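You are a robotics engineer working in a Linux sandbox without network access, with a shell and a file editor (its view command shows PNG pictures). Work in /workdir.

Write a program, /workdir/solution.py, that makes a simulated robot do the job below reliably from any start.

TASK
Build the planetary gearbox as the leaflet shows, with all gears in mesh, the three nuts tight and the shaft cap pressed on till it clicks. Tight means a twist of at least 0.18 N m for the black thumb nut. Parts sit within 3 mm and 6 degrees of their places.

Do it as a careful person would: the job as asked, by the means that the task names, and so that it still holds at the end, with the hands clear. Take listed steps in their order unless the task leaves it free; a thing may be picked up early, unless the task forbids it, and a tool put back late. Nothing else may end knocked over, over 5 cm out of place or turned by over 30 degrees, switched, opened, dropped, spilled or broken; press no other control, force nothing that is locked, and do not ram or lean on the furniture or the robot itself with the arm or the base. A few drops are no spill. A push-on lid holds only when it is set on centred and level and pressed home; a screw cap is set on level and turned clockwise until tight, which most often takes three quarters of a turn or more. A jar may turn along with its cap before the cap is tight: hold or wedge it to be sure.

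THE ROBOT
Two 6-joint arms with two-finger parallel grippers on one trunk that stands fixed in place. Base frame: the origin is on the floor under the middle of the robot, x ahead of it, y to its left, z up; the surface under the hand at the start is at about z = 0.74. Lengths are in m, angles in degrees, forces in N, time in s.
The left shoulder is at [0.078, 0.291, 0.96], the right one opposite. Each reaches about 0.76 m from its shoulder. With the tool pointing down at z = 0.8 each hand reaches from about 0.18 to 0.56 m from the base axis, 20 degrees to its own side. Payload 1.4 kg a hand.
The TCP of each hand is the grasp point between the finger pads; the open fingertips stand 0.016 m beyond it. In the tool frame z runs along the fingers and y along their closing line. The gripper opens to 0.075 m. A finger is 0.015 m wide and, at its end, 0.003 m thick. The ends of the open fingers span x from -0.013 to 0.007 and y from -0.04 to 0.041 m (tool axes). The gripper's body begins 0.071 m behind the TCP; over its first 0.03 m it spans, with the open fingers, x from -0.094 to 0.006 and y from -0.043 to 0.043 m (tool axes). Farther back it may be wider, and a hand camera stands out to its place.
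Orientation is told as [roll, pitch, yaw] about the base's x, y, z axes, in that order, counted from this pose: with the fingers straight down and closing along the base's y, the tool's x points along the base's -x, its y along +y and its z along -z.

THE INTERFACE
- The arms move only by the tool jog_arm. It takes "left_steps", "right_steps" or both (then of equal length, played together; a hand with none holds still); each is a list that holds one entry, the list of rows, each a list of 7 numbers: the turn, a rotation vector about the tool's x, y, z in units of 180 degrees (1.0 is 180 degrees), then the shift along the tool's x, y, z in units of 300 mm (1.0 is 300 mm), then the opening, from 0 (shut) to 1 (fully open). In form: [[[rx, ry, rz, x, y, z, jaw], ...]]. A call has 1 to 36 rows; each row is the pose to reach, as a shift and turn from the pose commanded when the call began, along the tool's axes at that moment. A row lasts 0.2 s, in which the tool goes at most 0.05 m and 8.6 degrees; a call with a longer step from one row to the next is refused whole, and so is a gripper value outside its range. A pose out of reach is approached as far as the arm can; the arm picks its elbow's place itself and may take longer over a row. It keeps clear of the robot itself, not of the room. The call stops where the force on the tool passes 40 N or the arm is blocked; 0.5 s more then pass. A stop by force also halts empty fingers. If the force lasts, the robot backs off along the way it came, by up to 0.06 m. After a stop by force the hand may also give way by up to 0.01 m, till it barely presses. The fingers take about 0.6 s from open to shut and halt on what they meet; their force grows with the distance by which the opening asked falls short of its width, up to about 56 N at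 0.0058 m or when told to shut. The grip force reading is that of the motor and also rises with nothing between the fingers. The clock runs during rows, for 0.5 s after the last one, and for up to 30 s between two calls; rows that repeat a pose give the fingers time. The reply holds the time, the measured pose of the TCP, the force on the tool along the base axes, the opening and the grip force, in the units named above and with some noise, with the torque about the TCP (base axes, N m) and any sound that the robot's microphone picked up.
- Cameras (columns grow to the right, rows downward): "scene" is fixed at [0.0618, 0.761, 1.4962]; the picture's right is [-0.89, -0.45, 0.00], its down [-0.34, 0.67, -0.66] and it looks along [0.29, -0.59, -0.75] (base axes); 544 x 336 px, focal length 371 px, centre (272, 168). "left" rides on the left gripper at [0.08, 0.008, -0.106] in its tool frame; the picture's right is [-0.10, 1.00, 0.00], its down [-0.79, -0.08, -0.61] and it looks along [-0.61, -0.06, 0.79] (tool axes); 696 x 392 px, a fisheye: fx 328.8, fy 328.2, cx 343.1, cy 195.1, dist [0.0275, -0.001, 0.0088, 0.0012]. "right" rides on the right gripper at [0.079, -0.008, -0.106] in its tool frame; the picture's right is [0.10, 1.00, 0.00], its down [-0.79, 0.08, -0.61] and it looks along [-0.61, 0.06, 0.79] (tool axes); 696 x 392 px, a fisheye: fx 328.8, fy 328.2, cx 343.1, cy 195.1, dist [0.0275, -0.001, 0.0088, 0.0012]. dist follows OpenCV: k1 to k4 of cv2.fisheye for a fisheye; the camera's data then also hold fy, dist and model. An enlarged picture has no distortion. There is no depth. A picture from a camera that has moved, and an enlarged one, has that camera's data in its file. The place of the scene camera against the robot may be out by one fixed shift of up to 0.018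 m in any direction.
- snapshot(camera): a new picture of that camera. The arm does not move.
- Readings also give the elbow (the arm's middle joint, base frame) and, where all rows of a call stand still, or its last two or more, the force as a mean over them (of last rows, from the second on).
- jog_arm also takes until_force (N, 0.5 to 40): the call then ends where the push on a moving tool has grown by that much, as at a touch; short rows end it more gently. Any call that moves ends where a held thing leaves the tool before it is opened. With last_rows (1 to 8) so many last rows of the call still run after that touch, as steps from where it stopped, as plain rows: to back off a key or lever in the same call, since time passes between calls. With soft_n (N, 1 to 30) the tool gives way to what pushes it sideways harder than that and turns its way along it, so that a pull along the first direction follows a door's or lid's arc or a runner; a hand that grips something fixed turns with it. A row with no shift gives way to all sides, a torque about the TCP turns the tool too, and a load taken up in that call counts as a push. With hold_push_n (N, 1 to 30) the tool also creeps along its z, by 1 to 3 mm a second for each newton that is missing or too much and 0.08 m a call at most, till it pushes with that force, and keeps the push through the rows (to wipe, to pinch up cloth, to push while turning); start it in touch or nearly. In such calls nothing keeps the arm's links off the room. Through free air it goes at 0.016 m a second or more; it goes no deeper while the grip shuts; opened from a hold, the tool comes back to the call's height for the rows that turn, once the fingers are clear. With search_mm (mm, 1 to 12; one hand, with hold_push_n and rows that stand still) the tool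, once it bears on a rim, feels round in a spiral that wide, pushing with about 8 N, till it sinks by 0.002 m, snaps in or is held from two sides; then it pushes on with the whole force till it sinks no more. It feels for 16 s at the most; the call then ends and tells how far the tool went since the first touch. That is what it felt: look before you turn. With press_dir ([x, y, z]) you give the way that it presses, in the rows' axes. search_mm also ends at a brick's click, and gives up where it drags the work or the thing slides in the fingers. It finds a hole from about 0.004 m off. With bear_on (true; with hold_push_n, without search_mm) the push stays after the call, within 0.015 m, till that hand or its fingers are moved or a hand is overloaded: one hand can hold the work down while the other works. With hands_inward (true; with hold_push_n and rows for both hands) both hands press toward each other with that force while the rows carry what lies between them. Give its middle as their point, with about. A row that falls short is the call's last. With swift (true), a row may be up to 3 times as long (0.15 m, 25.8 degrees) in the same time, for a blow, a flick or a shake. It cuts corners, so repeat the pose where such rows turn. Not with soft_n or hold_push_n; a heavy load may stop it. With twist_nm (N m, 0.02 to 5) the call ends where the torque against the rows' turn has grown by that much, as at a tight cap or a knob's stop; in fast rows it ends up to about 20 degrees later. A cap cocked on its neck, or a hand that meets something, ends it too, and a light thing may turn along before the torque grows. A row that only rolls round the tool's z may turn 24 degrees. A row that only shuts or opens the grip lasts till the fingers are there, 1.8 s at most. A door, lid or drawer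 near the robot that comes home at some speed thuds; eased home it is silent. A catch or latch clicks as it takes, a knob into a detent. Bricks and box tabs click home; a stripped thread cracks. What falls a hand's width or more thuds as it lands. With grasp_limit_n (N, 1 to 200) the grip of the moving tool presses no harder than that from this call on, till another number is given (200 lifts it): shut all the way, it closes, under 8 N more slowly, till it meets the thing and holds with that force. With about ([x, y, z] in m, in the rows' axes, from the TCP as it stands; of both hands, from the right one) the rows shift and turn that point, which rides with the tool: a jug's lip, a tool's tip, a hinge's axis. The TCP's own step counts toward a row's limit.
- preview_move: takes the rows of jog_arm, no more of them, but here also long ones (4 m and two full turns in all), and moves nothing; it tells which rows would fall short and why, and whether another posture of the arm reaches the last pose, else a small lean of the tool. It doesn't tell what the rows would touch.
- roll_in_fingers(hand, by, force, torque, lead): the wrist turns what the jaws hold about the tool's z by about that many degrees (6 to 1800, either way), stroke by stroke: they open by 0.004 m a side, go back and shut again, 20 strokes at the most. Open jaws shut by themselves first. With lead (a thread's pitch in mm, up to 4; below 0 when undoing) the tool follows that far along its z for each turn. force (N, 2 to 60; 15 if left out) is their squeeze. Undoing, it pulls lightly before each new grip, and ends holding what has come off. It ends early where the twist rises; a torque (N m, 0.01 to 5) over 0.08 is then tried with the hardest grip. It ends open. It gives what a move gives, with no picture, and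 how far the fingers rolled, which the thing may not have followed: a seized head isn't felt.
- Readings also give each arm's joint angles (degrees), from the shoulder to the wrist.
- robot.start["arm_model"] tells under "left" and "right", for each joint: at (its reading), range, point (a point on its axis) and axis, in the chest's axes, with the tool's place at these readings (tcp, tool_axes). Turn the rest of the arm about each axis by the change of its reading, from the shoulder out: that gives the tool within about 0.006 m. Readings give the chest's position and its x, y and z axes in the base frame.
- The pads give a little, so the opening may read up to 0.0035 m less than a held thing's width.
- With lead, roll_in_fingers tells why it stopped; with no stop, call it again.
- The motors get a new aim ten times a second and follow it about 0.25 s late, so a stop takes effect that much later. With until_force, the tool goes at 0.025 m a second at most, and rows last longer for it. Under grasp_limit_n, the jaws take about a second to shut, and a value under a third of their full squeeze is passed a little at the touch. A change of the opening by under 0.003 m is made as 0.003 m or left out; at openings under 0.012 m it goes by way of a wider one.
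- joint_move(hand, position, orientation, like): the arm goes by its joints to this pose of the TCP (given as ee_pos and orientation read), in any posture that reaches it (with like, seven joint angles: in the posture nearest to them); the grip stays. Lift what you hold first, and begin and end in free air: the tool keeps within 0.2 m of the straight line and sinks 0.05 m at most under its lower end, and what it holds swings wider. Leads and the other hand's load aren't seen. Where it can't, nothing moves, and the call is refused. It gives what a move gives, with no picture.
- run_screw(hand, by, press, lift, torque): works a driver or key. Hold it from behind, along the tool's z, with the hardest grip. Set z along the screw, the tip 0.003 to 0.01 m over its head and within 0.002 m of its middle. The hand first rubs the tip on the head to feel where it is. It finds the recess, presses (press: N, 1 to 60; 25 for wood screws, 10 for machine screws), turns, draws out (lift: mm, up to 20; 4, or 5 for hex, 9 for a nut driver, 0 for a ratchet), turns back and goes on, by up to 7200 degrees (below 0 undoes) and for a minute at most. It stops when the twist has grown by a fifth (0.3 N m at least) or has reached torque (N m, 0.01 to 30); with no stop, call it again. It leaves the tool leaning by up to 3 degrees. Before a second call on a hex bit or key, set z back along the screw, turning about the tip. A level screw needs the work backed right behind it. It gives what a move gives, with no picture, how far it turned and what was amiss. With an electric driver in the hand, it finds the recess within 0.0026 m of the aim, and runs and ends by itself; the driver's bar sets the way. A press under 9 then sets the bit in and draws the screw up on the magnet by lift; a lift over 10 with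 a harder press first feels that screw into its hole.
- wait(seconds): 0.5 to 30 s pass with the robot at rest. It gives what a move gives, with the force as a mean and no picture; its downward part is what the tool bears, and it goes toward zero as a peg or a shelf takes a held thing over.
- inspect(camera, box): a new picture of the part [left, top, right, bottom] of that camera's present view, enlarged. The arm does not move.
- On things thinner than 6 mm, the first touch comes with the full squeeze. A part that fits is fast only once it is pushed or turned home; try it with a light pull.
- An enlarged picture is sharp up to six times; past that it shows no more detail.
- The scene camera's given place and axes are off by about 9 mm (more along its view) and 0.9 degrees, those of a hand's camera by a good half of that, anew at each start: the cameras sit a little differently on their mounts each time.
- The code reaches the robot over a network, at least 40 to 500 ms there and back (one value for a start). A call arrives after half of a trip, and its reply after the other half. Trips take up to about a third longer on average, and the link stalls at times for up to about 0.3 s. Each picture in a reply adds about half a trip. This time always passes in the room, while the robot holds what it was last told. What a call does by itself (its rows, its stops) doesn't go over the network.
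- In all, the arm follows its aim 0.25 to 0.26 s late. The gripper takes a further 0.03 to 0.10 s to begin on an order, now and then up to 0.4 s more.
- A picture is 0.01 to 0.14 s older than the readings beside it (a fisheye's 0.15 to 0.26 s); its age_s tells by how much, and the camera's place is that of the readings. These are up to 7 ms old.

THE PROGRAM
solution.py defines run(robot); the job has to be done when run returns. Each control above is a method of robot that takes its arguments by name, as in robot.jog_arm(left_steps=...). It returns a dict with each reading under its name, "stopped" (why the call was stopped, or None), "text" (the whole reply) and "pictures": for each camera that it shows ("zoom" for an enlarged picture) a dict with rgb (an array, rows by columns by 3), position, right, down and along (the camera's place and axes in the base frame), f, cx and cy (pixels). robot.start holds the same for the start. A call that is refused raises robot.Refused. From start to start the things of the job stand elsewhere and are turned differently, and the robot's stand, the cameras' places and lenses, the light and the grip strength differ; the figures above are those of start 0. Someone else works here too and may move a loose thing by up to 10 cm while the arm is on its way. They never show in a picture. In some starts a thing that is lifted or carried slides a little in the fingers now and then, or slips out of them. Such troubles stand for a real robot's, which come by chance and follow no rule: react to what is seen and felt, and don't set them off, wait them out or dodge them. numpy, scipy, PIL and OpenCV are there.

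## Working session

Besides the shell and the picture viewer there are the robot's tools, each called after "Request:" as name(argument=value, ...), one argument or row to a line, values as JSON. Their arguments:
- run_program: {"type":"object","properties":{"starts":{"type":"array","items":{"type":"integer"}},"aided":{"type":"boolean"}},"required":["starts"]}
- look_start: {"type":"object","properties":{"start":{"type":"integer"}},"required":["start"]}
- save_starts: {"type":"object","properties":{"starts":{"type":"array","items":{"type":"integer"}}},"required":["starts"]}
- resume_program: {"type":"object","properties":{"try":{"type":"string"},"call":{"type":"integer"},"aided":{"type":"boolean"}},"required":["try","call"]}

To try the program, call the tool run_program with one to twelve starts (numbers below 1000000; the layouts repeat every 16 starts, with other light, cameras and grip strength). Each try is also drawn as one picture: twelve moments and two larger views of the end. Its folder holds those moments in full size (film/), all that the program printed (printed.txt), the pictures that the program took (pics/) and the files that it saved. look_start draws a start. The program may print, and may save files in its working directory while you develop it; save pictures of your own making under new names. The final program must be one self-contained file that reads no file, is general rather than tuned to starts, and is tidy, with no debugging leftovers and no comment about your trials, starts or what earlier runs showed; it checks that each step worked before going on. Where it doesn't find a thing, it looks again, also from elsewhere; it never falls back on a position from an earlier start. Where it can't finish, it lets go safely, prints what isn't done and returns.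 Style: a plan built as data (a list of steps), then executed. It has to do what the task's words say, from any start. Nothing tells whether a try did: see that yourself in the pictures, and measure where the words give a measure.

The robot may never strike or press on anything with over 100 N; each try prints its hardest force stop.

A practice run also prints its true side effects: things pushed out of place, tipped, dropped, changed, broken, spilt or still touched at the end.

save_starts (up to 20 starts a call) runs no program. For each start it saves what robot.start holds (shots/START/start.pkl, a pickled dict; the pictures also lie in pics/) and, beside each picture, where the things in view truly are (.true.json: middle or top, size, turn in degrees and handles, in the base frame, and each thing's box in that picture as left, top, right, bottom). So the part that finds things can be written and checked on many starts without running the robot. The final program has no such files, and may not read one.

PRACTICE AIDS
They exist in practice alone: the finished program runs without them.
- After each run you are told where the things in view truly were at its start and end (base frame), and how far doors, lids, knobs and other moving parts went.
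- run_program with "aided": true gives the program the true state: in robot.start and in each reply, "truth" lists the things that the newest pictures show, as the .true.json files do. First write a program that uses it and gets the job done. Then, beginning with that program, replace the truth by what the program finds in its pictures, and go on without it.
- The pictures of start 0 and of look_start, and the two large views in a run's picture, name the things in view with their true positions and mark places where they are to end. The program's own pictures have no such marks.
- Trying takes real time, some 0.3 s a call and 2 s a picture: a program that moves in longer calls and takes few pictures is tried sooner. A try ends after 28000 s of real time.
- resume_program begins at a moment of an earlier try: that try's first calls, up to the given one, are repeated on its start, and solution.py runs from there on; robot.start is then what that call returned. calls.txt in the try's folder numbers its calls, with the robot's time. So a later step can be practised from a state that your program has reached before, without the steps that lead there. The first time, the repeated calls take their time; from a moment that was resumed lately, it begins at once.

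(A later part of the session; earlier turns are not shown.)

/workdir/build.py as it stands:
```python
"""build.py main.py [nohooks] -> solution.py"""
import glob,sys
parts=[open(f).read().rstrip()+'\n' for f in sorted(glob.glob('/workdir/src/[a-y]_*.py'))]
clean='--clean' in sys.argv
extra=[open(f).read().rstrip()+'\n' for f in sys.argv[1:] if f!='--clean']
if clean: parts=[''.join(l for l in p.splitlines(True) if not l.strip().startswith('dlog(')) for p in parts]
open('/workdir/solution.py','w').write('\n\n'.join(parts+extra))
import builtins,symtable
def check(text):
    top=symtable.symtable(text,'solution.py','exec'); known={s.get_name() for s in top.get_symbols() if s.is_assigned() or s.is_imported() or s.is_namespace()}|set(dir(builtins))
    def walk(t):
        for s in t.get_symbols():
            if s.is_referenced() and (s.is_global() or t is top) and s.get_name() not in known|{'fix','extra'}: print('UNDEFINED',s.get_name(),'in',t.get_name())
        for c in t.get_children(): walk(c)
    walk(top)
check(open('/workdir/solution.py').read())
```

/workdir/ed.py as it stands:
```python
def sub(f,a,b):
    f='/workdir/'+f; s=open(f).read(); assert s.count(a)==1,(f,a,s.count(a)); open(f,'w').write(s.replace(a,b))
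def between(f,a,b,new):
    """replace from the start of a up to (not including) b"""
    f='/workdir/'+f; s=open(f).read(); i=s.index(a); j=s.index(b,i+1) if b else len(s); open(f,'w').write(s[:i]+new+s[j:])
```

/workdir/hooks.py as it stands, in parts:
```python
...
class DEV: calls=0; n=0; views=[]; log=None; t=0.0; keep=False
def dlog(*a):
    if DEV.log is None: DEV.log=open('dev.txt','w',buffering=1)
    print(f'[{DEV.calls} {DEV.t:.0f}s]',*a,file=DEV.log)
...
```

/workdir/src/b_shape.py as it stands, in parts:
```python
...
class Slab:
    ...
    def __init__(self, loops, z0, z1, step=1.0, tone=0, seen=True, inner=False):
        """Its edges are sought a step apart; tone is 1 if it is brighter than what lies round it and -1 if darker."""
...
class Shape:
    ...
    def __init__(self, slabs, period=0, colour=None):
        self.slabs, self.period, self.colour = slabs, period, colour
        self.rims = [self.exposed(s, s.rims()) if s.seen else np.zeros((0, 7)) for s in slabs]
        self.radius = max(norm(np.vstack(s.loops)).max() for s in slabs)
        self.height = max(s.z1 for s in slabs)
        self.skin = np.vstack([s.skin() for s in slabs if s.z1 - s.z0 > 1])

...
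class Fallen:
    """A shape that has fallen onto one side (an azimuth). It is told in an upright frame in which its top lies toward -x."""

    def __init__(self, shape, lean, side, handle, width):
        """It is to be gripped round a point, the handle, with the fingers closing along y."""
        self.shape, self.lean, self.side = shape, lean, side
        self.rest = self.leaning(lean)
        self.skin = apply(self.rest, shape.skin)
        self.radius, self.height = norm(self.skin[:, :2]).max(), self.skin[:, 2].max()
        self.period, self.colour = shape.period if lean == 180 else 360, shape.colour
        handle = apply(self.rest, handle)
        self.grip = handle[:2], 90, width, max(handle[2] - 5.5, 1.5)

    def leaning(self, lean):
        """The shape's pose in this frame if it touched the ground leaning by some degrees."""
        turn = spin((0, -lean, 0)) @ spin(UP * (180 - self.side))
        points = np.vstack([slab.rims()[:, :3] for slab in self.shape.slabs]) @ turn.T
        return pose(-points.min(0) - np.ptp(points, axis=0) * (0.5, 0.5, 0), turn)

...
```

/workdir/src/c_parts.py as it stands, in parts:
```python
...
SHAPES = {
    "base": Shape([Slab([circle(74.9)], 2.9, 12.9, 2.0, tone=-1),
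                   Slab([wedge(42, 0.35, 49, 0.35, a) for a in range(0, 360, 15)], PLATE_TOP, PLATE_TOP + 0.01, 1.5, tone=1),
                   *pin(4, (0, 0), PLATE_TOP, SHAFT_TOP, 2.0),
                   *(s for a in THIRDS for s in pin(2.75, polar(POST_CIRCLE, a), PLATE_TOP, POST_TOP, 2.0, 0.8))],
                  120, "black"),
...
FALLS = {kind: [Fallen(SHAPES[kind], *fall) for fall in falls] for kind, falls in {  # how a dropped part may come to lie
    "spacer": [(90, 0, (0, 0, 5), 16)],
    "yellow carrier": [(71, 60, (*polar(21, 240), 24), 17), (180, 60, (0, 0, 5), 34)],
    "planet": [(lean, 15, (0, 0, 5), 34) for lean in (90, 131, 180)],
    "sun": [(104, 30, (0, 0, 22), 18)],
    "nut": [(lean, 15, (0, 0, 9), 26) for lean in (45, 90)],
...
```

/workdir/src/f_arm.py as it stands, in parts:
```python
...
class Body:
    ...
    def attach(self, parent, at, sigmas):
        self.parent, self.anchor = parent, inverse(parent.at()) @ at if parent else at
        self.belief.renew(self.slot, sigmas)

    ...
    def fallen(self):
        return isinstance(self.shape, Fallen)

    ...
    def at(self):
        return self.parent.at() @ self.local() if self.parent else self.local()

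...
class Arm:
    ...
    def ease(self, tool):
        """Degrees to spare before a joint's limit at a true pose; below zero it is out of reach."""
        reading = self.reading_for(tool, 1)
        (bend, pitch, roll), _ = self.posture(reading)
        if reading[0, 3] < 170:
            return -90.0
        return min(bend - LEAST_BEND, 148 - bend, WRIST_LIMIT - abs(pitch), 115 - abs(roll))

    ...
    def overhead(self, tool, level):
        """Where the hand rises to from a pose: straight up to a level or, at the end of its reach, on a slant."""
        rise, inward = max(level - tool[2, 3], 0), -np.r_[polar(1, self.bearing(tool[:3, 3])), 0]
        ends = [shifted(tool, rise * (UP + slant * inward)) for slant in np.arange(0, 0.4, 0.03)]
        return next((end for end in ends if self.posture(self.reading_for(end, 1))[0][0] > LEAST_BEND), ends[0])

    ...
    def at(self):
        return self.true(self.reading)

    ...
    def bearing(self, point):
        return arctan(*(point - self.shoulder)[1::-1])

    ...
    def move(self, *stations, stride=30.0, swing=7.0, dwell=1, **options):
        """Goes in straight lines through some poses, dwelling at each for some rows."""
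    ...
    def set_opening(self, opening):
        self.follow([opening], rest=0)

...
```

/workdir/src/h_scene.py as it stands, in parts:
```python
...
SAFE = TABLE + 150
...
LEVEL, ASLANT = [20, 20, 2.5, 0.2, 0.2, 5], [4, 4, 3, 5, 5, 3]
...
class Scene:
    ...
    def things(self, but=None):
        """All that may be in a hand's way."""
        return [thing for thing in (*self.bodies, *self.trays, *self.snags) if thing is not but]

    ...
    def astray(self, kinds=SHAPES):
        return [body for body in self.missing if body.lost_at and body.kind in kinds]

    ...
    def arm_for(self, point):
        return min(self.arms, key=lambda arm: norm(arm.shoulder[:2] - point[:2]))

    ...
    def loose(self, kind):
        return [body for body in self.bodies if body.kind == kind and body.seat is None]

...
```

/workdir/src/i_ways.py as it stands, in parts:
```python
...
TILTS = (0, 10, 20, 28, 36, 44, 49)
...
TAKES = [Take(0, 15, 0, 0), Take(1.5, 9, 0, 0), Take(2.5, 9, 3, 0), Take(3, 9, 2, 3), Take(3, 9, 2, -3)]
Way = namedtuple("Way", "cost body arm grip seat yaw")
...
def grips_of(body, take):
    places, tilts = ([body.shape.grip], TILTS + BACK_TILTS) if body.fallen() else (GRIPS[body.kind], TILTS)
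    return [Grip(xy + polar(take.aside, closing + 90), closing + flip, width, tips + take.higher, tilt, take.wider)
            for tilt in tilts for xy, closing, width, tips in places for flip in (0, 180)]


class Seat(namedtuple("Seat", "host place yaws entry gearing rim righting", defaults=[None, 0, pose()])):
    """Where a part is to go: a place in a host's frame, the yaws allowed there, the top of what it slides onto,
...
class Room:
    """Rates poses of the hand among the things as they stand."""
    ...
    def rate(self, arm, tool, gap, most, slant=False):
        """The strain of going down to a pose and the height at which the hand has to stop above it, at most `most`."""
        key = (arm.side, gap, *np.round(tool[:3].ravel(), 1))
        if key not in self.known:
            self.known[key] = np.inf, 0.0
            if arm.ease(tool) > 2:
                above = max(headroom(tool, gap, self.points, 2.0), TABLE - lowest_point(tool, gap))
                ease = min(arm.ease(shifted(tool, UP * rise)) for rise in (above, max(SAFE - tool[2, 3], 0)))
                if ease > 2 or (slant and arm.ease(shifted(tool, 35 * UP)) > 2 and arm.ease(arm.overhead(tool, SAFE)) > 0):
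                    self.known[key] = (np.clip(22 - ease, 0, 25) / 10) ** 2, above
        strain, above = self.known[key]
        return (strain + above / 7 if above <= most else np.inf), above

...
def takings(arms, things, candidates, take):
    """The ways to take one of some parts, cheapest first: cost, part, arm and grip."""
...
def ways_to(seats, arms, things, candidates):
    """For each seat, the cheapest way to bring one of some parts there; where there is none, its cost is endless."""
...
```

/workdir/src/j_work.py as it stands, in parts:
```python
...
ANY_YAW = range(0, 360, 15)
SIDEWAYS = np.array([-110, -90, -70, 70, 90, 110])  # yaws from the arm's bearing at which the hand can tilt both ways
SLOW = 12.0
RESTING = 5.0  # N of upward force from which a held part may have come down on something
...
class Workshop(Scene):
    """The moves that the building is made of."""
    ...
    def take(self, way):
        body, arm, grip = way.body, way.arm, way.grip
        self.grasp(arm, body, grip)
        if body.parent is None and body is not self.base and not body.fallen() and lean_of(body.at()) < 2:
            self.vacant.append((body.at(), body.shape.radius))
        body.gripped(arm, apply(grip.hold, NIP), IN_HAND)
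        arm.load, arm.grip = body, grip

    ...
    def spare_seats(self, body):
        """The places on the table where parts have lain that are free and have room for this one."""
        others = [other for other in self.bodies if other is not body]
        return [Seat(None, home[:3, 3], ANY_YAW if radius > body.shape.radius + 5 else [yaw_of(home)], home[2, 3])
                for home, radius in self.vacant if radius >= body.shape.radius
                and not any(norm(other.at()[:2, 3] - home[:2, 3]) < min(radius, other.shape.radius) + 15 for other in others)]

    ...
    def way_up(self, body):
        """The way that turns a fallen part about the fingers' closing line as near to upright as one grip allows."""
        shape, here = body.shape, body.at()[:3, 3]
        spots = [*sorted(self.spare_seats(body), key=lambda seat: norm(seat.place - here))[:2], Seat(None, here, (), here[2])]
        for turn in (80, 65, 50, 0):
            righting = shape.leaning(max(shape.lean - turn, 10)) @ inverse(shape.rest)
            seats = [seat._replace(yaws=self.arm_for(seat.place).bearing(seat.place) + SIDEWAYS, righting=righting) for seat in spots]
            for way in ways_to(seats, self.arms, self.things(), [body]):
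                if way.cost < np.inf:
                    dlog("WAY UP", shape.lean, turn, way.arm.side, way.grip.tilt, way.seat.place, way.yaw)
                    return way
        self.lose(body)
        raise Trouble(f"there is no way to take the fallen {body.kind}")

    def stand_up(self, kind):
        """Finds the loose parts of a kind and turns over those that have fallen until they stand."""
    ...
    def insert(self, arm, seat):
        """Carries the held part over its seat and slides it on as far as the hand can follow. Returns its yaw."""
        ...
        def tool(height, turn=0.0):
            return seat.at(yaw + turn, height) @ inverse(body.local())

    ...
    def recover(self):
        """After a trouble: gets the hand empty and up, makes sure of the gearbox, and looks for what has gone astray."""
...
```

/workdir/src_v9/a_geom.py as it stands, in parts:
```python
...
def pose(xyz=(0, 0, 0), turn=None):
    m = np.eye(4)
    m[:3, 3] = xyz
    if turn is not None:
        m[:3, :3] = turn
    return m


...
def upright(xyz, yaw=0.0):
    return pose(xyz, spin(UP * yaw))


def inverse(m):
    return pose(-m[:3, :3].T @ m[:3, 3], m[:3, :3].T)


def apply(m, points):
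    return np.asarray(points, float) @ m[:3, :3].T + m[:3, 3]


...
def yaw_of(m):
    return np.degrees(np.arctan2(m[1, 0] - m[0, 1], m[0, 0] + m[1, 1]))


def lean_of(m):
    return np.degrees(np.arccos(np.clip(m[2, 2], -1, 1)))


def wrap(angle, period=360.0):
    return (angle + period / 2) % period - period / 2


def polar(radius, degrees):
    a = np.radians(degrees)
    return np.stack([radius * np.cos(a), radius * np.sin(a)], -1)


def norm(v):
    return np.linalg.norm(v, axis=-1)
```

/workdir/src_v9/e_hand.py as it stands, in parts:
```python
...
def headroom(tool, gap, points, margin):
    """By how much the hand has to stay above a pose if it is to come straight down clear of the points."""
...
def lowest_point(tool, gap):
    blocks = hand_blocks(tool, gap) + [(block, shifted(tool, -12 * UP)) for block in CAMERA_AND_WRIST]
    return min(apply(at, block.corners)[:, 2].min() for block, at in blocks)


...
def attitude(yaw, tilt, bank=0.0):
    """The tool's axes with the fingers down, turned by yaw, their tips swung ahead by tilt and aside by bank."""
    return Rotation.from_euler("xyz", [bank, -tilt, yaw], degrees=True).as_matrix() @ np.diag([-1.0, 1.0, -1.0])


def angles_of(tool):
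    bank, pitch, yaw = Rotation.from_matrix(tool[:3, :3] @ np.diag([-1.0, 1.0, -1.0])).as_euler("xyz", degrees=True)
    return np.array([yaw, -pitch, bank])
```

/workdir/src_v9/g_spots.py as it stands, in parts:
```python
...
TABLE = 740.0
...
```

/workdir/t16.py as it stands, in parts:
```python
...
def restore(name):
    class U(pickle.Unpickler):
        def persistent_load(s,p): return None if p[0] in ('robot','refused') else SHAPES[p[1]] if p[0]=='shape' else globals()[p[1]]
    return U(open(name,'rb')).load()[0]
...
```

View /workdir/v/m.png

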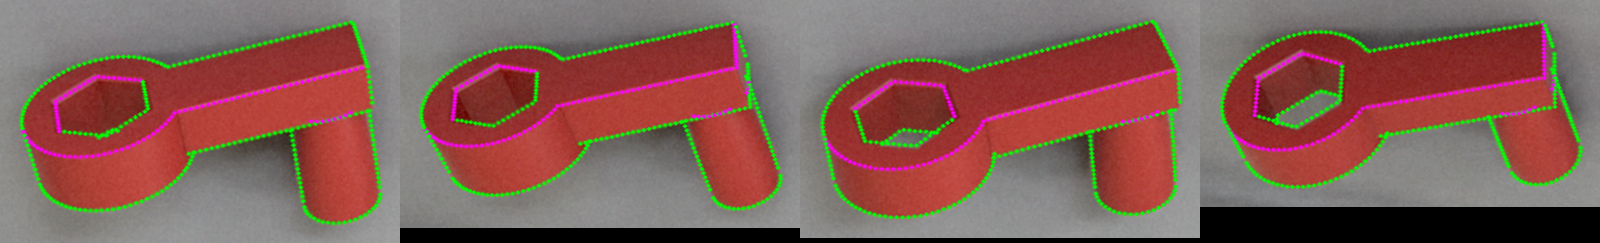

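```bash
cd /workdir && cat > t54.py <<'EOF'
from t16 import *
import time
from multiprocessing import Pool
STEP={'crank':23,'sun':15,'yellow carrier':10,'planet':7,'cap':24,'spacer':2,'nut':17}
runs=sorted(glob.glob('runs/038_start*'))
def one(a):
    kind,k,seed=a; rng=np.random.default_rng(seed); run=runs[seed%len(runs)]
    shop=restore(sorted(glob.glob(f'{run}/state_{STEP[kind]:02d}*'))[0])
    if not shop.loose(kind): return a,'none',0
    body=shop.loose(kind)[0]; shop.vacant.append((body.at(),body.shape.radius)); home=body.at()[:3,3]
    body.shape=FALLS[kind][k]; body.attach(None,upright(home+np.r_[rng.normal(0,8,2),0],rng.uniform(0,360) if body.shape.lean<180 else shop.arm_for(home).bearing(home)+90+rng.uniform(-1,1)*body.shape.period/2),LEVEL)
    out=[]; t=time.time()
    for it in range(4):
        try: way=shop.way_up(body)
        except Trouble: out.append('NOWAY'); break
        lean=lean_of(way.seat.righting@body.shape.rest); out.append(f'{body.shape.lean}>{lean:.0f}({way.arm.side[0]} {way.grip.tilt})')
        if lean<(60 if kind=='planet' else 42): break
        body.shape=min([f for f in FALLS[kind] if f.side==body.shape.side],key=lambda f:abs(f.lean-lean)); body.attach(None,upright(way.seat.place,way.yaw),LEVEL)
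    else: out.append('LOOP')
    return a,' '.join(out),time.time()-t
if __name__=='__main__':
    jobs=[(kind,k,s) for kind in sys.argv[1].split(',') for k in range(len(FALLS[kind])) for s in range(int(sys.argv[2]))]
    with Pool(os.cpu_count()) as p:
        for a,o,t in p.imap(one,jobs): print(a,o,'%.0fs'%t,flush=True)
EOF
nproc; OMP_NUM_THREADS=1 timeout 560 python t54.py "crank,sun,yellow carrier" 8
```

```text
2multiprocessing.pool.RemoteTraceback: 
"""
Traceback (most recent call last):
  File "/workdir/t54.py", line 14, in one
    try: way=shop.way_up(body)
             ~~~~~~~~~~~^^^^^^
  File "/workdir/src/j_work.py", line 118, in way_up
    dlog("WAY UP", shape.lean, turn, way.arm.side, way.grip.tilt, way.seat.place, way.yaw)
    ^^^^
NameError: name 'dlog' is not defined
"""

The above exception was the direct cause of the following exception:

Traceback (most recent call last):
  File "/workdir/t54.py", line 24, in <module>
    for a,o,t in p.imap(one,jobs): print(a,o,'%.0fs'%t,flush=True)
                 ~~~~~~^^^^^^^^^^
NameError: name 'dlog' is not defined
```

```bash
cd /workdir && sed -i 's/^import time$/import time, load; load.dlog=lambda *a:None/' t54.py && OMP_NUM_THREADS=1 timeout 560 python t54.py "crank,sun,yellow carrier" 8
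```

```text
('crank', 0, 0) 90>10(r 44) 0s
('crank', 0, 1) 90>10(r 36) 0s
('crank', 0, 2) NOWAY 0s
('crank', 0, 3) 90>10(r 44) 1s
('crank', 0, 4) 90>10(r 44) 1s
('crank', 0, 5) 90>90(r 10) 90>40(r 0) 3s
('crank', 0, 6) NOWAY 0s
('crank', 0, 7) 90>90(l 49) 90>90(l 44) 90>90(l 44) 90>90(l 44) LOOP 5s
('crank', 1, 0) 90>10(r 44) 0s
('crank', 1, 1) 90>10(r 36) 0s
('crank', 1, 2) 90>90(l 49) 90>10(r 44) 1s
('crank', 1, 3) NOWAY 2s
('crank', 1, 4) 90>10(r 44) 1s
('crank', 1, 5) 90>40(r 0) 1s
('crank', 1, 6) NOWAY 0s
('crank', 1, 7) 90>90(r 20) 90>90(r 20) 90>90(r 20) 90>90(r 20) LOOP 11s
('crank', 2, 0) 157>77(r 49) 157>157(l 36) 157>157(l 36) 157>157(l 36) LOOP 10s
('crank', 2, 1) 157>77(r 44) 157>157(r 20) 157>157(r 20) 157>157(r 20) LOOP 10s
('crank', 2, 2) NOWAY 0s
('crank', 2, 3) NOWAY 1s
('crank', 2, 4) 157>77(r 44) 157>107(r 0) 157>107(r 0) 157>107(r 0) LOOP 9s
('crank', 2, 5) 157>107(r 0) 157>107(r 0) 157>107(r 0) 157>107(r 0) LOOP 9s
('crank', 2, 6) NOWAY 0s
('crank', 2, 7) 157>157(r 36) 157>157(r 28) 157>157(r 28) 157>157(r 28) LOOP 12s
('sun', 0, 0) NOWAY 1s
('sun', 0, 1) 104>24(r 36) 0s
('sun', 0, 2) 104>24(l 49) 1s
('sun', 0, 3) 104>24(r -24) 1s
('sun', 0, 4) NOWAY 1s
('sun', 0, 5) 104>24(r -24) 0s
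('sun', 0, 6) 104>24(r -24) 1s
('sun', 0, 7) 104>24(l 44) 1s
('yellow carrier', 0, 0) 71>10(l 10) 0s
('yellow carrier', 0, 1) 71>10(l 20) 0s
('yellow carrier', 0, 2) 71>10(l 36) 0s
('yellow carrier', 0, 3) 71>10(l 20) 0s
('yellow carrier', 0, 4) 71>10(l 10) 0s
('yellow carrier', 0, 5) 71>21(l 0) 1s
('yellow carrier', 0, 6) 71>21(l 0) 1s
('yellow carrier', 0, 7) 71>10(l 10) 0s
('yellow carrier', 1, 0) 180>100(l 36) 71>10(l 10) 1s
('yellow carrier', 1, 1) 180>100(l 36) 71>10(l 10) 1s
('yellow carrier', 1, 2) 180>180(l 28) 180>115(l -12) 71>10(l 10) 3s
('yellow carrier', 1, 3) 180>130(l 10) 180>115(l -12) 71>10(l 10) 3s
('yellow carrier', 1, 4) 180>130(l 10) 180>100(l -24) 71>10(l 10) 2s
('yellow carrier', 1, 5) 180>100(l 28) 71>10(l 10) 1s
('yellow carrier', 1, 6) 180>100(l 36) 71>10(l 10) 1s
('yellow carrier', 1, 7) 180>130(l 10) 180>115(l 10) 71>10(l 10) 3s
```

```bash
cd /workdir && cat > t55.py <<'EOF'
from t54 import *
def setup(a):
    kind,k,seed=a; rng=np.random.default_rng(seed); run=runs[seed%len(runs)]
    shop=restore(sorted(glob.glob(f'{run}/state_{STEP[kind]:02d}*'))[0])
    body=shop.loose(kind)[0]; shop.vacant.append((body.at(),body.shape.radius)); home=body.at()[:3,3]
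    body.shape=FALLS[kind][k]; body.attach(None,upright(home+np.r_[rng.normal(0,8,2),0],rng.uniform(0,360)),LEVEL)
    return shop,body
for a in [('crank',0,2),('crank',0,6),('crank',0,7),('crank',1,7),('sun',0,0),('sun',0,4)]:
    shop,body=setup(a); arm=shop.arm_for(body.at()[:3,3])
    print(a,body.at()[:3,3],'yaw rel',wrap(yaw_of(body.at())-arm.bearing(body.at()[:3,3])).round(),'in tray',[apply(inverse(t.at()),body.at()[:3,3])[:2] for t in shop.trays],body.shape.grip)
    others=Room(shop.things(but=body)).points; own=apply(body.at(),body.shape.skin)
    print('   ',' '.join(f"{g.tilt}{'f' if g.hold[0,0]>0 else ''}:e{arm.ease(body.at()@g.hold):.0f},o{headroom(body.at()@g.hold,g.opening,own,2):.0f},r{headroom(body.at()@g.hold,g.opening,others,2):.0f},t{TABLE-lowest_point(body.at()@g.hold,g.opening):.0f}" for g in grips_of(body,TAKES[0])))
    print('   ',[s.place for s in sorted(shop.spare_seats(body), key=lambda seat: norm(seat.place - body.at()[:3,3]))])
EOF
python t55.py
```

```text
('crank', 0, 2) [ 602.6  -110.84  742.17] yaw rel -86.0 in tray [array([106.6 ,  62.14]), array([ 159.19, -508.06])] (array([-5.  , 21.82]), 90, 14, np.float64(2.5322067185333843))
    0:e-14,o12,r5,t-5 0f:e-14,o0,r0,t-5 10:e-14,o10,r2,t-5 10f:e-14,o0,r0,t-5 20:e-14,o6,r0,t-5 20f:e-14,o4,r1,t-5 28:e-14,o2,r0,t-5 28f:e-14,o6,r2,t-5 36:e-14,o0,r0,t-5 36f:e-14,o8,r2,t-5 44:e-14,o0,r0,t-5 44f:e-14,o10,r3,t-5 49:e-14,o0,r0,t-1 49f:e-14,o10,r4,t-1 -12:e-14,o14,r5,t-5 -12f:e-14,o0,r0,t-5 -24:e-14,o15,r6,t-5 -24f:e-14,o0,r0,t-5 -30:e-14,o15,r7,t-5 -30f:e-14,o0,r0,t-5 -36:e-14,o16,r9,t-5 -36f:e-14,o0,r7,t-5
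    [array([ 601.09, -106.65,  742.17]), array([ 552.75, -236.86,  741.84]), array([587.04, 315.15, 743.07]), array([415.82, 331.9 , 743.64]), array([590.98, 482.45, 742.67]), array([441.34, 492.06, 743.55])]
('crank', 0, 6) [ 725.14 -152.89  739.01] yaw rel 120.0 in tray [array([332.49,  52.88]), array([ 311.63, -524.79])] (array([-5.  , 21.82]), 90, 14, np.float64(2.5322067185333843))
    0:e-14,o12,r0,t-2 0f:e-14,o0,r0,t-2 10:e-14,o10,r0,t-2 10f:e-14,o0,r0,t-2 20:e-14,o6,r0,t-2 20f:e-14,o4,r0,t-2 28:e-14,o2,r0,t-2 28f:e-14,o6,r0,t-2 36:e-19,o0,r0,t-2 36f:e-14,o8,r0,t-2 44:e-25,o0,r0,t-2 44f:e-14,o10,r0,t-2 49:e-29,o0,r0,t2 49f:e-14,o10,r0,t2 -12:e-14,o14,r0,t-2 -12f:e-14,o0,r0,t-2 -24:e-14,o15,r0,t-2 -24f:e-14,o0,r0,t-2 -30:e-14,o15,r0,t-2 -30f:e-14,o0,r0,t-2 -36:e-14,o16,r0,t-2 -36f:e-17,o0,r0,t-2
    [array([ 716.71, -167.1 ,  739.01]), array([ 434.2 , -252.76,  742.21]), array([492.06, 279.45, 743.64]), array([406.18, 303.52, 742.85]), array([466.76, 445.58, 743.76]), array([319.38, 430.1 , 743.8 ])]
('crank', 0, 7) [531.55 -87.63 742.04] yaw rel -105.0 in tray [array([79.95, 90.95]), array([ 111.52, -487.33])] (array([-5.  , 21.82]), 90, 14, np.float64(2.5322067185333843))
    0:e-6,o12,r0,t-5 0f:e-14,o0,r0,t-5 10:e-14,o10,r0,t-5 10f:e-14,o0,r0,t-5 20:e-14,o6,r0,t-5 20f:e-4,o4,r0,t-5 28:e-14,o2,r0,t-5 28f:e6,o6,r0,t-5 36:e-14,o0,r0,t-5 36f:e11,o8,r0,t-5 44:e-14,o0,r0,t-5 44f:e14,o10,r0,t-5 49:e-18,o0,r0,t-1 49f:e14,o10,r1,t-1 -12:e7,o14,r0,t-5 -12f:e-14,o0,r0,t-5 -24:e11,o15,r0,t-5 -24f:e-14,o0,r0,t-5 -30:e11,o15,r0,t-5 -30f:e-14,o0,r0,t-5 -36:e9,o16,r10,t-5 -36f:e-14,o0,r2,t-5
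    [array([531.54, -90.02, 742.04]), array([ 495.8 , -237.75,  742.23]), array([514.45, 305.31, 743.53]), array([344.13, 304.76, 743.53]), array([499.66, 473.02, 743.63]), array([351.76, 467.26, 743.9 ])]
('crank', 1, 7) [531.55 -87.63 742.04] yaw rel -105.0 in tray [array([79.95, 90.95]), array([ 111.52, -487.33])] (array([ -5.  , -21.76]), 90, 14, np.float64(2.5322067185333843))
    0:e13,o12,r0,t-5 0f:e18,o0,r0,t-5 10:e10,o10,r0,t-5 10f:e27,o0,r0,t-5 20:e5,o6,r0,t-5 20f:e33,o4,r0,t-5 28:e1,o2,r0,t-5 28f:e36,o6,r0,t-5 36:e-14,o0,r0,t-5 36f:e36,o8,r0,t-5 44:e-16,o0,r0,t-5 44f:e33,o9,r0,t-5 49:e-19,o0,r1,t-1 49f:e32,o10,r0,t-1 -12:e17,o13,r0,t-5 -12f:e-14,o0,r0,t-5 -24:e21,o15,r0,t-5 -24f:e-14,o0,r0,t-5 -30:e23,o15,r0,t-5 -30f:e-14,o0,r38,t-5 -36:e25,o16,r0,t-5 -36f:e-14,o0,r59,t-5
    [array([531.54, -90.02, 742.04]), array([ 495.8 , -237.75,  742.23]), array([514.45, 305.31, 743.53]), array([344.13, 304.76, 743.53]), array([499.66, 473.02, 743.63]), array([351.76, 467.26, 743.9 ])]
('sun', 0, 0) [ 319.38 -267.85  743.26] yaw rel 8.0 in tray [array([-101.53,  -98.21]), array([ -99.85, -644.18])] (array([0.49, 0.07]), 90, 18, np.float64(7.557920950827157))
    0:e34,o11,r0,t-11 0f:e-57,o0,r0,t-11 10:e23,o8,r0,t-11 10f:e-58,o0,r0,t-11 20:e12,o4,r0,t-11 20f:e-59,o2,r0,t-11 28:e4,o0,r42,t-11 28f:e-60,o4,r0,t-11 36:e-4,o0,r66,t-11 36f:e-61,o6,r0,t-11 44:e-12,o0,r89,t-11 44f:e-61,o8,r0,t-11 49:e-16,o0,r103,t-7 49f:e-62,o9,r0,t-7 -12:e45,o12,r0,t-11 -12f:e-55,o0,r0,t-11 -24:e30,o13,r0,t-11 -24f:e-53,o0,r0,t-11 -30:e23,o14,r0,t-11 -30f:e-53,o0,r0,t-11 -36:e15,o15,r2,t-11 -36f:e-52,o0,r67,t-11
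    [array([337.98, 290.05, 743.2 ]), array([509.88, 290.37, 742.71]), array([344.54, 452.17, 743.7 ]), array([345.79, 453.45, 743.36]), array([492.82, 458.11, 742.99])]
('sun', 0, 4) [ 286.38 -367.01  742.79] yaw rel 8.0 in tray [array([-111.77,  -98.48]), array([ -23.08, -688.24])] (array([0.49, 0.07]), 90, 18, np.float64(7.557920950827157))
    0:e29,o11,r0,t-10 0f:e-50,o0,r0,t-10 10:e18,o8,r5,t-10 10f:e-52,o0,r0,t-10 20:e8,o4,r36,t-10 20f:e-53,o2,r0,t-10 28:e-1,o0,r55,t-10 28f:e-54,o4,r0,t-10 36:e-9,o0,r73,t-10 36f:e-55,o6,r0,t-10 44:e-16,o0,r92,t-10 44f:e-56,o8,r0,t-10 49:e-21,o0,r104,t-6 49f:e-57,o9,r0,t-6 -12:e42,o12,r0,t-10 -12f:e-48,o0,r28,t-10 -24:e33,o13,r0,t-10 -24f:e-46,o0,r83,t-10 -30:e25,o14,r0,t-10 -30f:e-45,o0,r96,t-10 -36:e18,o15,r3,t-10 -36f:e-43,o0,r108,t-10
    [array([295.35, 230.9 , 743.35]), array([464.28, 218.46, 743.48]), array([314.66, 392.09, 743.8 ]), array([463.58, 386.64, 743.87])]
```

```bash
cd /workdir && cat > /tmp/e.py <<'EOF'
import sys; sys.path.insert(0,'/workdir')
from ed import sub, between
between('src/b_shape.py','    def __init__(self, shape, lean, side, handle','        self.shape, self.lean','''    def __init__(self, shape, lean, side, *handles):
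        """A handle is a point of the shape to grip, the width there, and the direction of closing in this frame."""
''')
sub('src/b_shape.py','''        handle = apply(self.rest, handle)
        self.grip = handle[:2], 90, width, max(handle[2] - 5.5, 1.5)
''','''        self.grips = [(apply(self.rest, point)[:2], closing, width, max(apply(self.rest, point)[2] - 5.5, 1.5))
                      for point, width, closing in handles]
''')
between('src/c_parts.py','FALLS = ',None,'''BY_TEETH = (0, 0, 5), 34, 90
FALLS = {kind: [Fallen(SHAPES[kind], *fall) for fall in falls] for kind, falls in {  # how a dropped part may come to lie
    "spacer": [(90, 0, ((0, 0, 5), 16, 90))],
    "yellow carrier": [(71, 60, ((*polar(21, 240), 24), 17, 90)), (180, 60, BY_TEETH)],
    "planet": [(lean, 15, BY_TEETH) for lean in (90, 131, 180)],
    "sun": [(104, 30, BY_TEETH)],
    "nut": [(lean, 15, ((0, 0, 9), 26, 90)) for lean in (45, 90)],
    "crank": [*((90, side, ((15.5, 0, 5.5), 59, 90), ((0, 0, 5.5), 11, 0)) for side in (81, 279)),
              (157, 180, ((0, 0, 5.5), 28, 90))],
    "cap": [(90, 0, ((0, 0, 6), 19, 90))],
}.items()}
''')
sub('src/i_ways.py','([body.shape.grip], TILTS','(body.shape.grips, TILTS')
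between('src/j_work.py','        shape, here = body.shape, body.at()','            for way in ways_to(seats','''        shape, others = body.shape, Room(self.things(but=body)).points
        spots = [home[:3, 3] for home, _ in self.vacant if norm(others[:, :2] - home[:2, 3]).min() > shape.radius + 5]
        spots.sort(key=lambda spot: abs(norm(spot[:2] - self.arm_for(spot).shoulder[:2]) - HANDY) + norm(spot - body.at()[:3, 3]) / 4)
        for turn in (80, 65, 50, 0):
            righting = shape.leaning(max(shape.lean - turn, 10)) @ inverse(shape.rest)
            seats = [Seat(None, spot, self.arm_for(spot).bearing(spot) + SIDEWAYS, spot[2], righting=righting)
                     for spot in (*spots[:3], body.at()[:3, 3])]
''')
sub('src/j_work.py','''SIDEWAYS = np.array([-110, -90, -70, 70, 90, 110])  # yaws from the arm's bearing at which the hand can tilt both ways
''','''HANDY, SIDEWAYS = 380.0, np.array([-110, -90, -70, 70, 90, 110])  # reach and yaws at which a hand can tilt both ways
''')
EOF
python /tmp/e.py; sed -i "s/        if lean<(60 if kind=='planet' else 42): break/        if lean<(60 if kind=='planet' else 42) or (kind=='crank' and body.shape.lean==157 and lean<120): break/" t54.py; OMP_NUM_THREADS=1 timeout 560 python t54.py "crank,sun" 24 | awk '{printf "%s | ", $0} NR%3==0{print ""}'
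```

```text
('crank', 0, 0) 90>10(r 44) 2s | ('crank', 0, 1) 90>10(r 44) 1s | ('crank', 0, 2) 90>40(r 28) 2s | 
('crank', 0, 3) 90>40(r 10) 4s | ('crank', 0, 4) 90>10(r 44) 4s | ('crank', 0, 5) 90>40(r 0) 9s | 
('crank', 0, 6) NOWAY 0s | ('crank', 0, 7) 90>40(r 20) 6s | ('crank', 0, 8) 90>40(r 28) 3s | 
('crank', 0, 9) 90>40(r 20) 6s | ('crank', 0, 10) 90>10(r -30) 7s | ('crank', 0, 11) 90>40(r 10) 10s | 
('crank', 0, 12) 90>40(r 28) 8s | ('crank', 0, 13) 90>40(r 28) 2s | ('crank', 0, 14) 90>40(r 28) 3s | 
('crank', 0, 15) 90>40(r 10) 6s | ('crank', 0, 16) 90>10(r 44) 4s | ('crank', 0, 17) 90>40(r 10) 9s | 
('crank', 0, 18) 90>90(r 49) 90>10(r 44) 4s | ('crank', 0, 19) 90>10(r 44) 2s | ('crank', 0, 20) 90>40(l 36) 2s | 
('crank', 0, 21) 90>40(r 20) 5s | ('crank', 0, 22) 90>10(r 44) 6s | ('crank', 0, 23) 90>10(r 44) 4s | 
('crank', 1, 0) 90>10(r 44) 2s | ('crank', 1, 1) 90>10(r 44) 1s | ('crank', 1, 2) 90>40(r 36) 2s | 
('crank', 1, 3) 90>40(r 20) 4s | ('crank', 1, 4) 90>10(r 44) 4s | ('crank', 1, 5) 90>40(r 10) 8s | 
('crank', 1, 6) 90>90(r 49) 90>10(r 44) 3s | ('crank', 1, 7) 90>40(r 20) 5s | ('crank', 1, 8) 90>40(r 20) 3s | 
('crank', 1, 9) 90>40(r 20) 6s | ('crank', 1, 10) 90>10(r -30) 7s | ('crank', 1, 11) 90>40(r 10) 9s | 
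('crank', 1, 12) 90>40(r 28) 6s | ('crank', 1, 13) 90>40(r 36) 3s | ('crank', 1, 14) 90>40(r 36) 3s | 
('crank', 1, 15) 90>40(r 10) 5s | ('crank', 1, 16) 90>10(r 44) 4s | ('crank', 1, 17) 90>40(r 10) 9s | 
('crank', 1, 18) 90>90(r 49) 90>10(r 44) 5s | ('crank', 1, 19) 90>10(r 44) 3s | ('crank', 1, 20) 90>40(l 36) 2s | 
('crank', 1, 21) 90>40(r 20) 6s | ('crank', 1, 22) 90>10(r 44) 6s | ('crank', 1, 23) 90>10(r 44) 4s | 
('crank', 2, 0) 157>77(r 36) 1s | ('crank', 2, 1) 157>77(r 44) 0s | ('crank', 2, 2) NOWAY 0s | 
('crank', 2, 3) NOWAY 1s | ('crank', 2, 4) 157>77(r 36) 2s | ('crank', 2, 5) 157>107(r 0) 2s | 
('crank', 2, 6) NOWAY 0s | ('crank', 2, 7) 157>157(r 28) 157>77(r -30) 6s | ('crank', 2, 8) 157>157(l 36) 157>77(r 44) 3s | 
('crank', 2, 9) 157>157(r 20) 157>92(r 28) 7s | ('crank', 2, 10) 157>77(r 36) 4s | ('crank', 2, 11) 157>107(r 0) 5s | 
('crank', 2, 12) 157>77(r 36) 1s | ('crank', 2, 13) 157>157(l 49) 157>77(r 36) 2s | ('crank', 2, 14) 157>157(r 44) 157>77(r -30) 3s | 
('crank', 2, 15) NOWAY 1s | ('crank', 2, 16) 157>77(r 36) 2s | ('crank', 2, 17) 157>107(r 0) 2s | 
('crank', 2, 18) NOWAY 0s | ('crank', 2, 19) 157>77(r 44) 1s | ('crank', 2, 20) 157>77(r 44) 0s | 
('crank', 2, 21) 157>157(r 20) 157>92(r 28) 8s | ('crank', 2, 22) 157>77(r 36) 3s | ('crank', 2, 23) 157>77(r 36) 2s | 
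('sun', 0, 0) 104>39(r 28) 4s | ('sun', 0, 1) 104>24(r 49) 2s | ('sun', 0, 2) 104>24(r 44) 3s | 
('sun', 0, 3) 104>24(r 44) 4s | ('sun', 0, 4) 104>54(r 10) 104>24(r -30) 7s | ('sun', 0, 5) 104>24(r -30) 1s | 
('sun', 0, 6) 104>24(r -30) 1s | ('sun', 0, 7) 104>24(r -30) 3s | ('sun', 0, 8) 104>24(r -30) 3s | 
('sun', 0, 9) 104>24(r -30) 1s | ('sun', 0, 10) 104>104(r 0) 104>24(r -30) 10s | ('sun', 0, 11) 104>24(r -30) 1s | 
('sun', 0, 12) 104>24(r 44) 3s | ('sun', 0, 13) 104>24(r 49) 3s | ('sun', 0, 14) 104>24(r -30) 2s | 
('sun', 0, 15) 104>24(r -30) 1s | ('sun', 0, 16) 104>39(r -12) 4s | ('sun', 0, 17) 104>24(r -30) 1s | 
('sun', 0, 18) 104>24(r -30) 3s | ('sun', 0, 19) 104>24(r -30) 4s | ('sun', 0, 20) 104>24(r 49) 2s | 
('sun', 0, 21) 104>24(r -30) 3s | ('sun', 0, 22) 104>104(r 0) 104>24(r -30) 10s | ('sun', 0, 23) 104>39(r 28) 5s | 
```

```bash
cd /workdir && cat > /tmp/e.py <<'EOF'
import sys; sys.path.insert(0,'/workdir')
from ed import sub, between
sub('src/i_ways.py','''            if arm.ease(tool) > 2:
''','''            if abs(tool[2, 1]) < 0.5 and arm.ease(tool) > 2:  # in a banked hand one finger would be caught under the part
''')
EOF
python /tmp/e.py; OMP_NUM_THREADS=1 timeout 560 python t54.py "crank" 24 | awk '{printf "%s | ", $0} NR%3==0{print ""}' | head -16;  OMP_NUM_THREADS=1 timeout 300 python t54.py "planet,spacer,cap,nut" 6 | awk '{printf "%s | ", $0} NR%3==0{print ""}'
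```

```text
('crank', 0, 0) 90>10(r 44) 2s | ('crank', 0, 1) 90>10(r 44) 1s | ('crank', 0, 2) 90>90(r 28) 90>10(r -30) 4s | 
('crank', 0, 3) 90>90(r 10) 90>10(r -30) 4s | ('crank', 0, 4) 90>10(r 44) 3s | ('crank', 0, 5) 90>40(r 0) 5s | 
('crank', 0, 6) NOWAY 0s | ('crank', 0, 7) 90>90(r 20) 90>10(r -30) 8s | ('crank', 0, 8) 90>90(r 28) 90>10(r 44) 4s | 
('crank', 0, 9) 90>90(r 20) 90>25(r -24) 9s | ('crank', 0, 10) 90>10(r -30) 5s | ('crank', 0, 11) 90>40(l 0) 9s | 
('crank', 0, 12) 90>90(r 28) 90>10(r 44) 6s | ('crank', 0, 13) 90>90(r 28) 90>10(r -30) 3s | ('crank', 0, 14) 90>90(r 28) 90>10(r -30) 5s | 
('crank', 0, 15) 90>90(r 10) 90>10(r -30) 5s | ('crank', 0, 16) 90>10(r 44) 3s | ('crank', 0, 17) 90>90(r 10) 90>10(r -30) 8s | 
('crank', 0, 18) 90>90(r 49) 90>10(r 44) 3s | ('crank', 0, 19) 90>10(r 44) 2s | ('crank', 0, 20) 90>90(l 44) 90>10(r 44) 4s | 
('crank', 0, 21) 90>90(r 20) 90>25(r -24) 9s | ('crank', 0, 22) 90>10(r 44) 4s | ('crank', 0, 23) 90>10(r 44) 3s | 
('crank', 1, 0) 90>10(r 44) 2s | ('crank', 1, 1) 90>10(r 44) 1s | ('crank', 1, 2) 90>90(r 36) 90>10(r -30) 4s | 
('crank', 1, 3) 90>90(r 20) 90>10(r -30) 4s | ('crank', 1, 4) 90>10(r 44) 3s | ('crank', 1, 5) 90>40(r 0) 4s | 
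('crank', 1, 6) 90>90(r 49) 90>10(r 44) 3s | ('crank', 1, 7) 90>90(r 20) 90>10(r -30) 8s | ('crank', 1, 8) 90>90(r 20) 90>10(r 44) 4s | 
('crank', 1, 9) 90>90(r 20) 90>25(r -24) 9s | ('crank', 1, 10) 90>10(r -30) 5s | ('crank', 1, 11) 90>40(l 0) 8s | 
('crank', 1, 12) 90>90(r 28) 90>10(r 44) 6s | ('crank', 1, 13) 90>90(r 36) 90>10(r -30) 3s | ('crank', 1, 14) 90>90(r 36) 90>10(r -30) 4s | 
('crank', 1, 15) 90>90(r 10) 90>10(r -30) 5s | ('crank', 1, 16) 90>10(r 44) 3s | ('crank', 1, 17) 90>90(r 10) 90>10(r -30) 7s | 
('crank', 1, 18) 90>90(r 49) 90>10(r 44) 3s | ('crank', 1, 19) 90>10(r 44) 2s | ('crank', 1, 20) 90>90(l 36) 90>10(r 44) 4s | 
('crank', 1, 21) 90>90(r 20) 90>25(r -24) 8s | ('crank', 1, 22) 90>10(r 44) 4s | ('crank', 1, 23) 90>10(r 44) 3s | 
('planet', 0, 0) 90>10(l -30) 5s | ('planet', 0, 1) 90>10(r 49) 5s | ('planet', 0, 2) 90>10(l 49) 3s | 
('planet', 0, 3) 90>10(r -30) 4s | ('planet', 0, 4) 90>10(l 44) 2s | ('planet', 0, 5) 90>25(r -24) 3s | 
('planet', 1, 0) 131>51(r 49) 4s | ('planet', 1, 1) 131>51(r 36) 3s | ('planet', 1, 2) 131>51(l 44) 3s | 
('planet', 1, 3) 131>51(r -30) 3s | ('planet', 1, 4) 131>66(r 28) 90>10(r -30) 7s | ('planet', 1, 5) 131>66(r -12) 90>10(r -30) 5s | 
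('planet', 2, 0) 180>100(r 44) 90>25(r 36) 10s | ('planet', 2, 1) 180>100(r 36) 90>40(r 0) 8s | ('planet', 2, 2) 180>100(r -30) 90>25(r -24) 7s | 
('planet', 2, 3) 180>115(r -12) 131>66(r -12) 90>40(r 0) 18s | ('planet', 2, 4) 180>100(r -30) 90>10(r -30) 5s | ('planet', 2, 5) 180>100(r -30) 90>10(r -30) 6s | 
('spacer', 0, 0) 90>10(l 49) 3s | ('spacer', 0, 1) 90>10(l 49) 2s | ('spacer', 0, 2) 90>40(l 0) 6s | 
('spacer', 0, 3) 90>10(l 49) 2s | ('spacer', 0, 4) 90>25(l 36) 5s | ('spacer', 0, 5) 90>40(l -12) 2s | 
('cap', 0, 0) 90>10(r 44) 0s | ('cap', 0, 1) NOWAY 1s | ('cap', 0, 2) NOWAY 0s | 
('cap', 0, 3) 90>10(r 44) 2s | ('cap', 0, 4) 90>10(r 44) 1s | ('cap', 0, 5) 90>90(r 28) 90>10(r -30) 4s | 
('nut', 0, 0) 45>10(r 10) 0s | ('nut', 0, 1) 45>10(r 10) 0s | ('nut', 0, 2) 45>10(l 49) 1s | 
('nut', 0, 3) 45>10(r 10) 0s | ('nut', 0, 4) 45>10(r 10) 0s | ('nut', 0, 5) 45>10(r 10) 0s | 
('nut', 1, 0) 90>10(r 44) 3s | ('nut', 1, 1) 90>10(r 44) 2s | ('nut', 1, 2) 90>90(l 44) 90>10(r 44) 7s | 
('nut', 1, 3) 90>10(r -30) 4s | ('nut', 1, 4) 90>25(r 28) 3s | ('nut', 1, 5) 90>40(r 0) 3s | 
```

```bash
cd /workdir && cat > x_drop.py <<'EOF'
# practice only: drops chosen parts on their first lift
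DEV.drops={}; DEV.rng=np.random.default_rng(int(time.time()*1000)%100000)
_carry=Workshop.carry
def carry(self,arm,to):
    body=arm.load
    if DEV.drops.get(body.kind) and not body.fallen():
        height,tilt=DEV.drops[body.kind].pop()
        up=arm.overhead(arm.at(),arm.at()[2,3]+height); arm.move(up,stride=12)
        y,t,b=angles_of(up); ends=[pose(up[:3,3],attitude(y+dy,t+s*tilt,b)) for s in (1,-1) for dy in (0,40,-40) if -40<t+s*tilt<60]
        ends=[e for e in ends if arm.ease(e)>2]
        if ends: arm.move(ends[0],stride=12)
        dlog('DROP',body.kind,height,tilt,bool(ends))
        arm.load=None; arm.set_opening(arm.grip.width+25); arm.move(arm.overhead(arm.at(),SAFE)); arm.load=body; arm.set_opening(0)
    _carry(self,arm,to)
Workshop.carry=carry
def extra(shop,robot):
    for kind in DEV.kinds:
        DEV.drops[kind]=[(45,48)]
        try:
            _,body,arm,grip=next(t for take in TAKES for t in takings(shop.arms,shop.things(),shop.loose(kind),take))
            shop.take(Way(0,body,arm,grip,None,0)); shop.carry(arm,body.at())
        except shop.troubles as e: print(DEV.calls,kind,e)
        for attempt in range(2):
            try:
                shop.recover(); print(DEV.calls,kind,'found as',[b.shape.lean if b.fallen() else 0 for b in shop.loose(kind)],'astray',[b.kind for b in shop.astray()])
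                shop.stand_up(kind); print(DEV.calls,kind,'stands; astray',[b.kind for b in shop.astray()]); break
            except shop.troubles as e: print(DEV.calls,kind,e)
        for b in shop.astray(): b.lost_at=None
EOF
cat > cfg.py <<'EOF'
attempts=8; stop=1; extra='x_smoke.py'
EOF
cat > x_smoke.py <<'EOF'
DEV.kinds=['crank','sun','yellow carrier']
EOF
python build.py hooks.py x_drop.py m_dev.py
```

```text
(no output)
```

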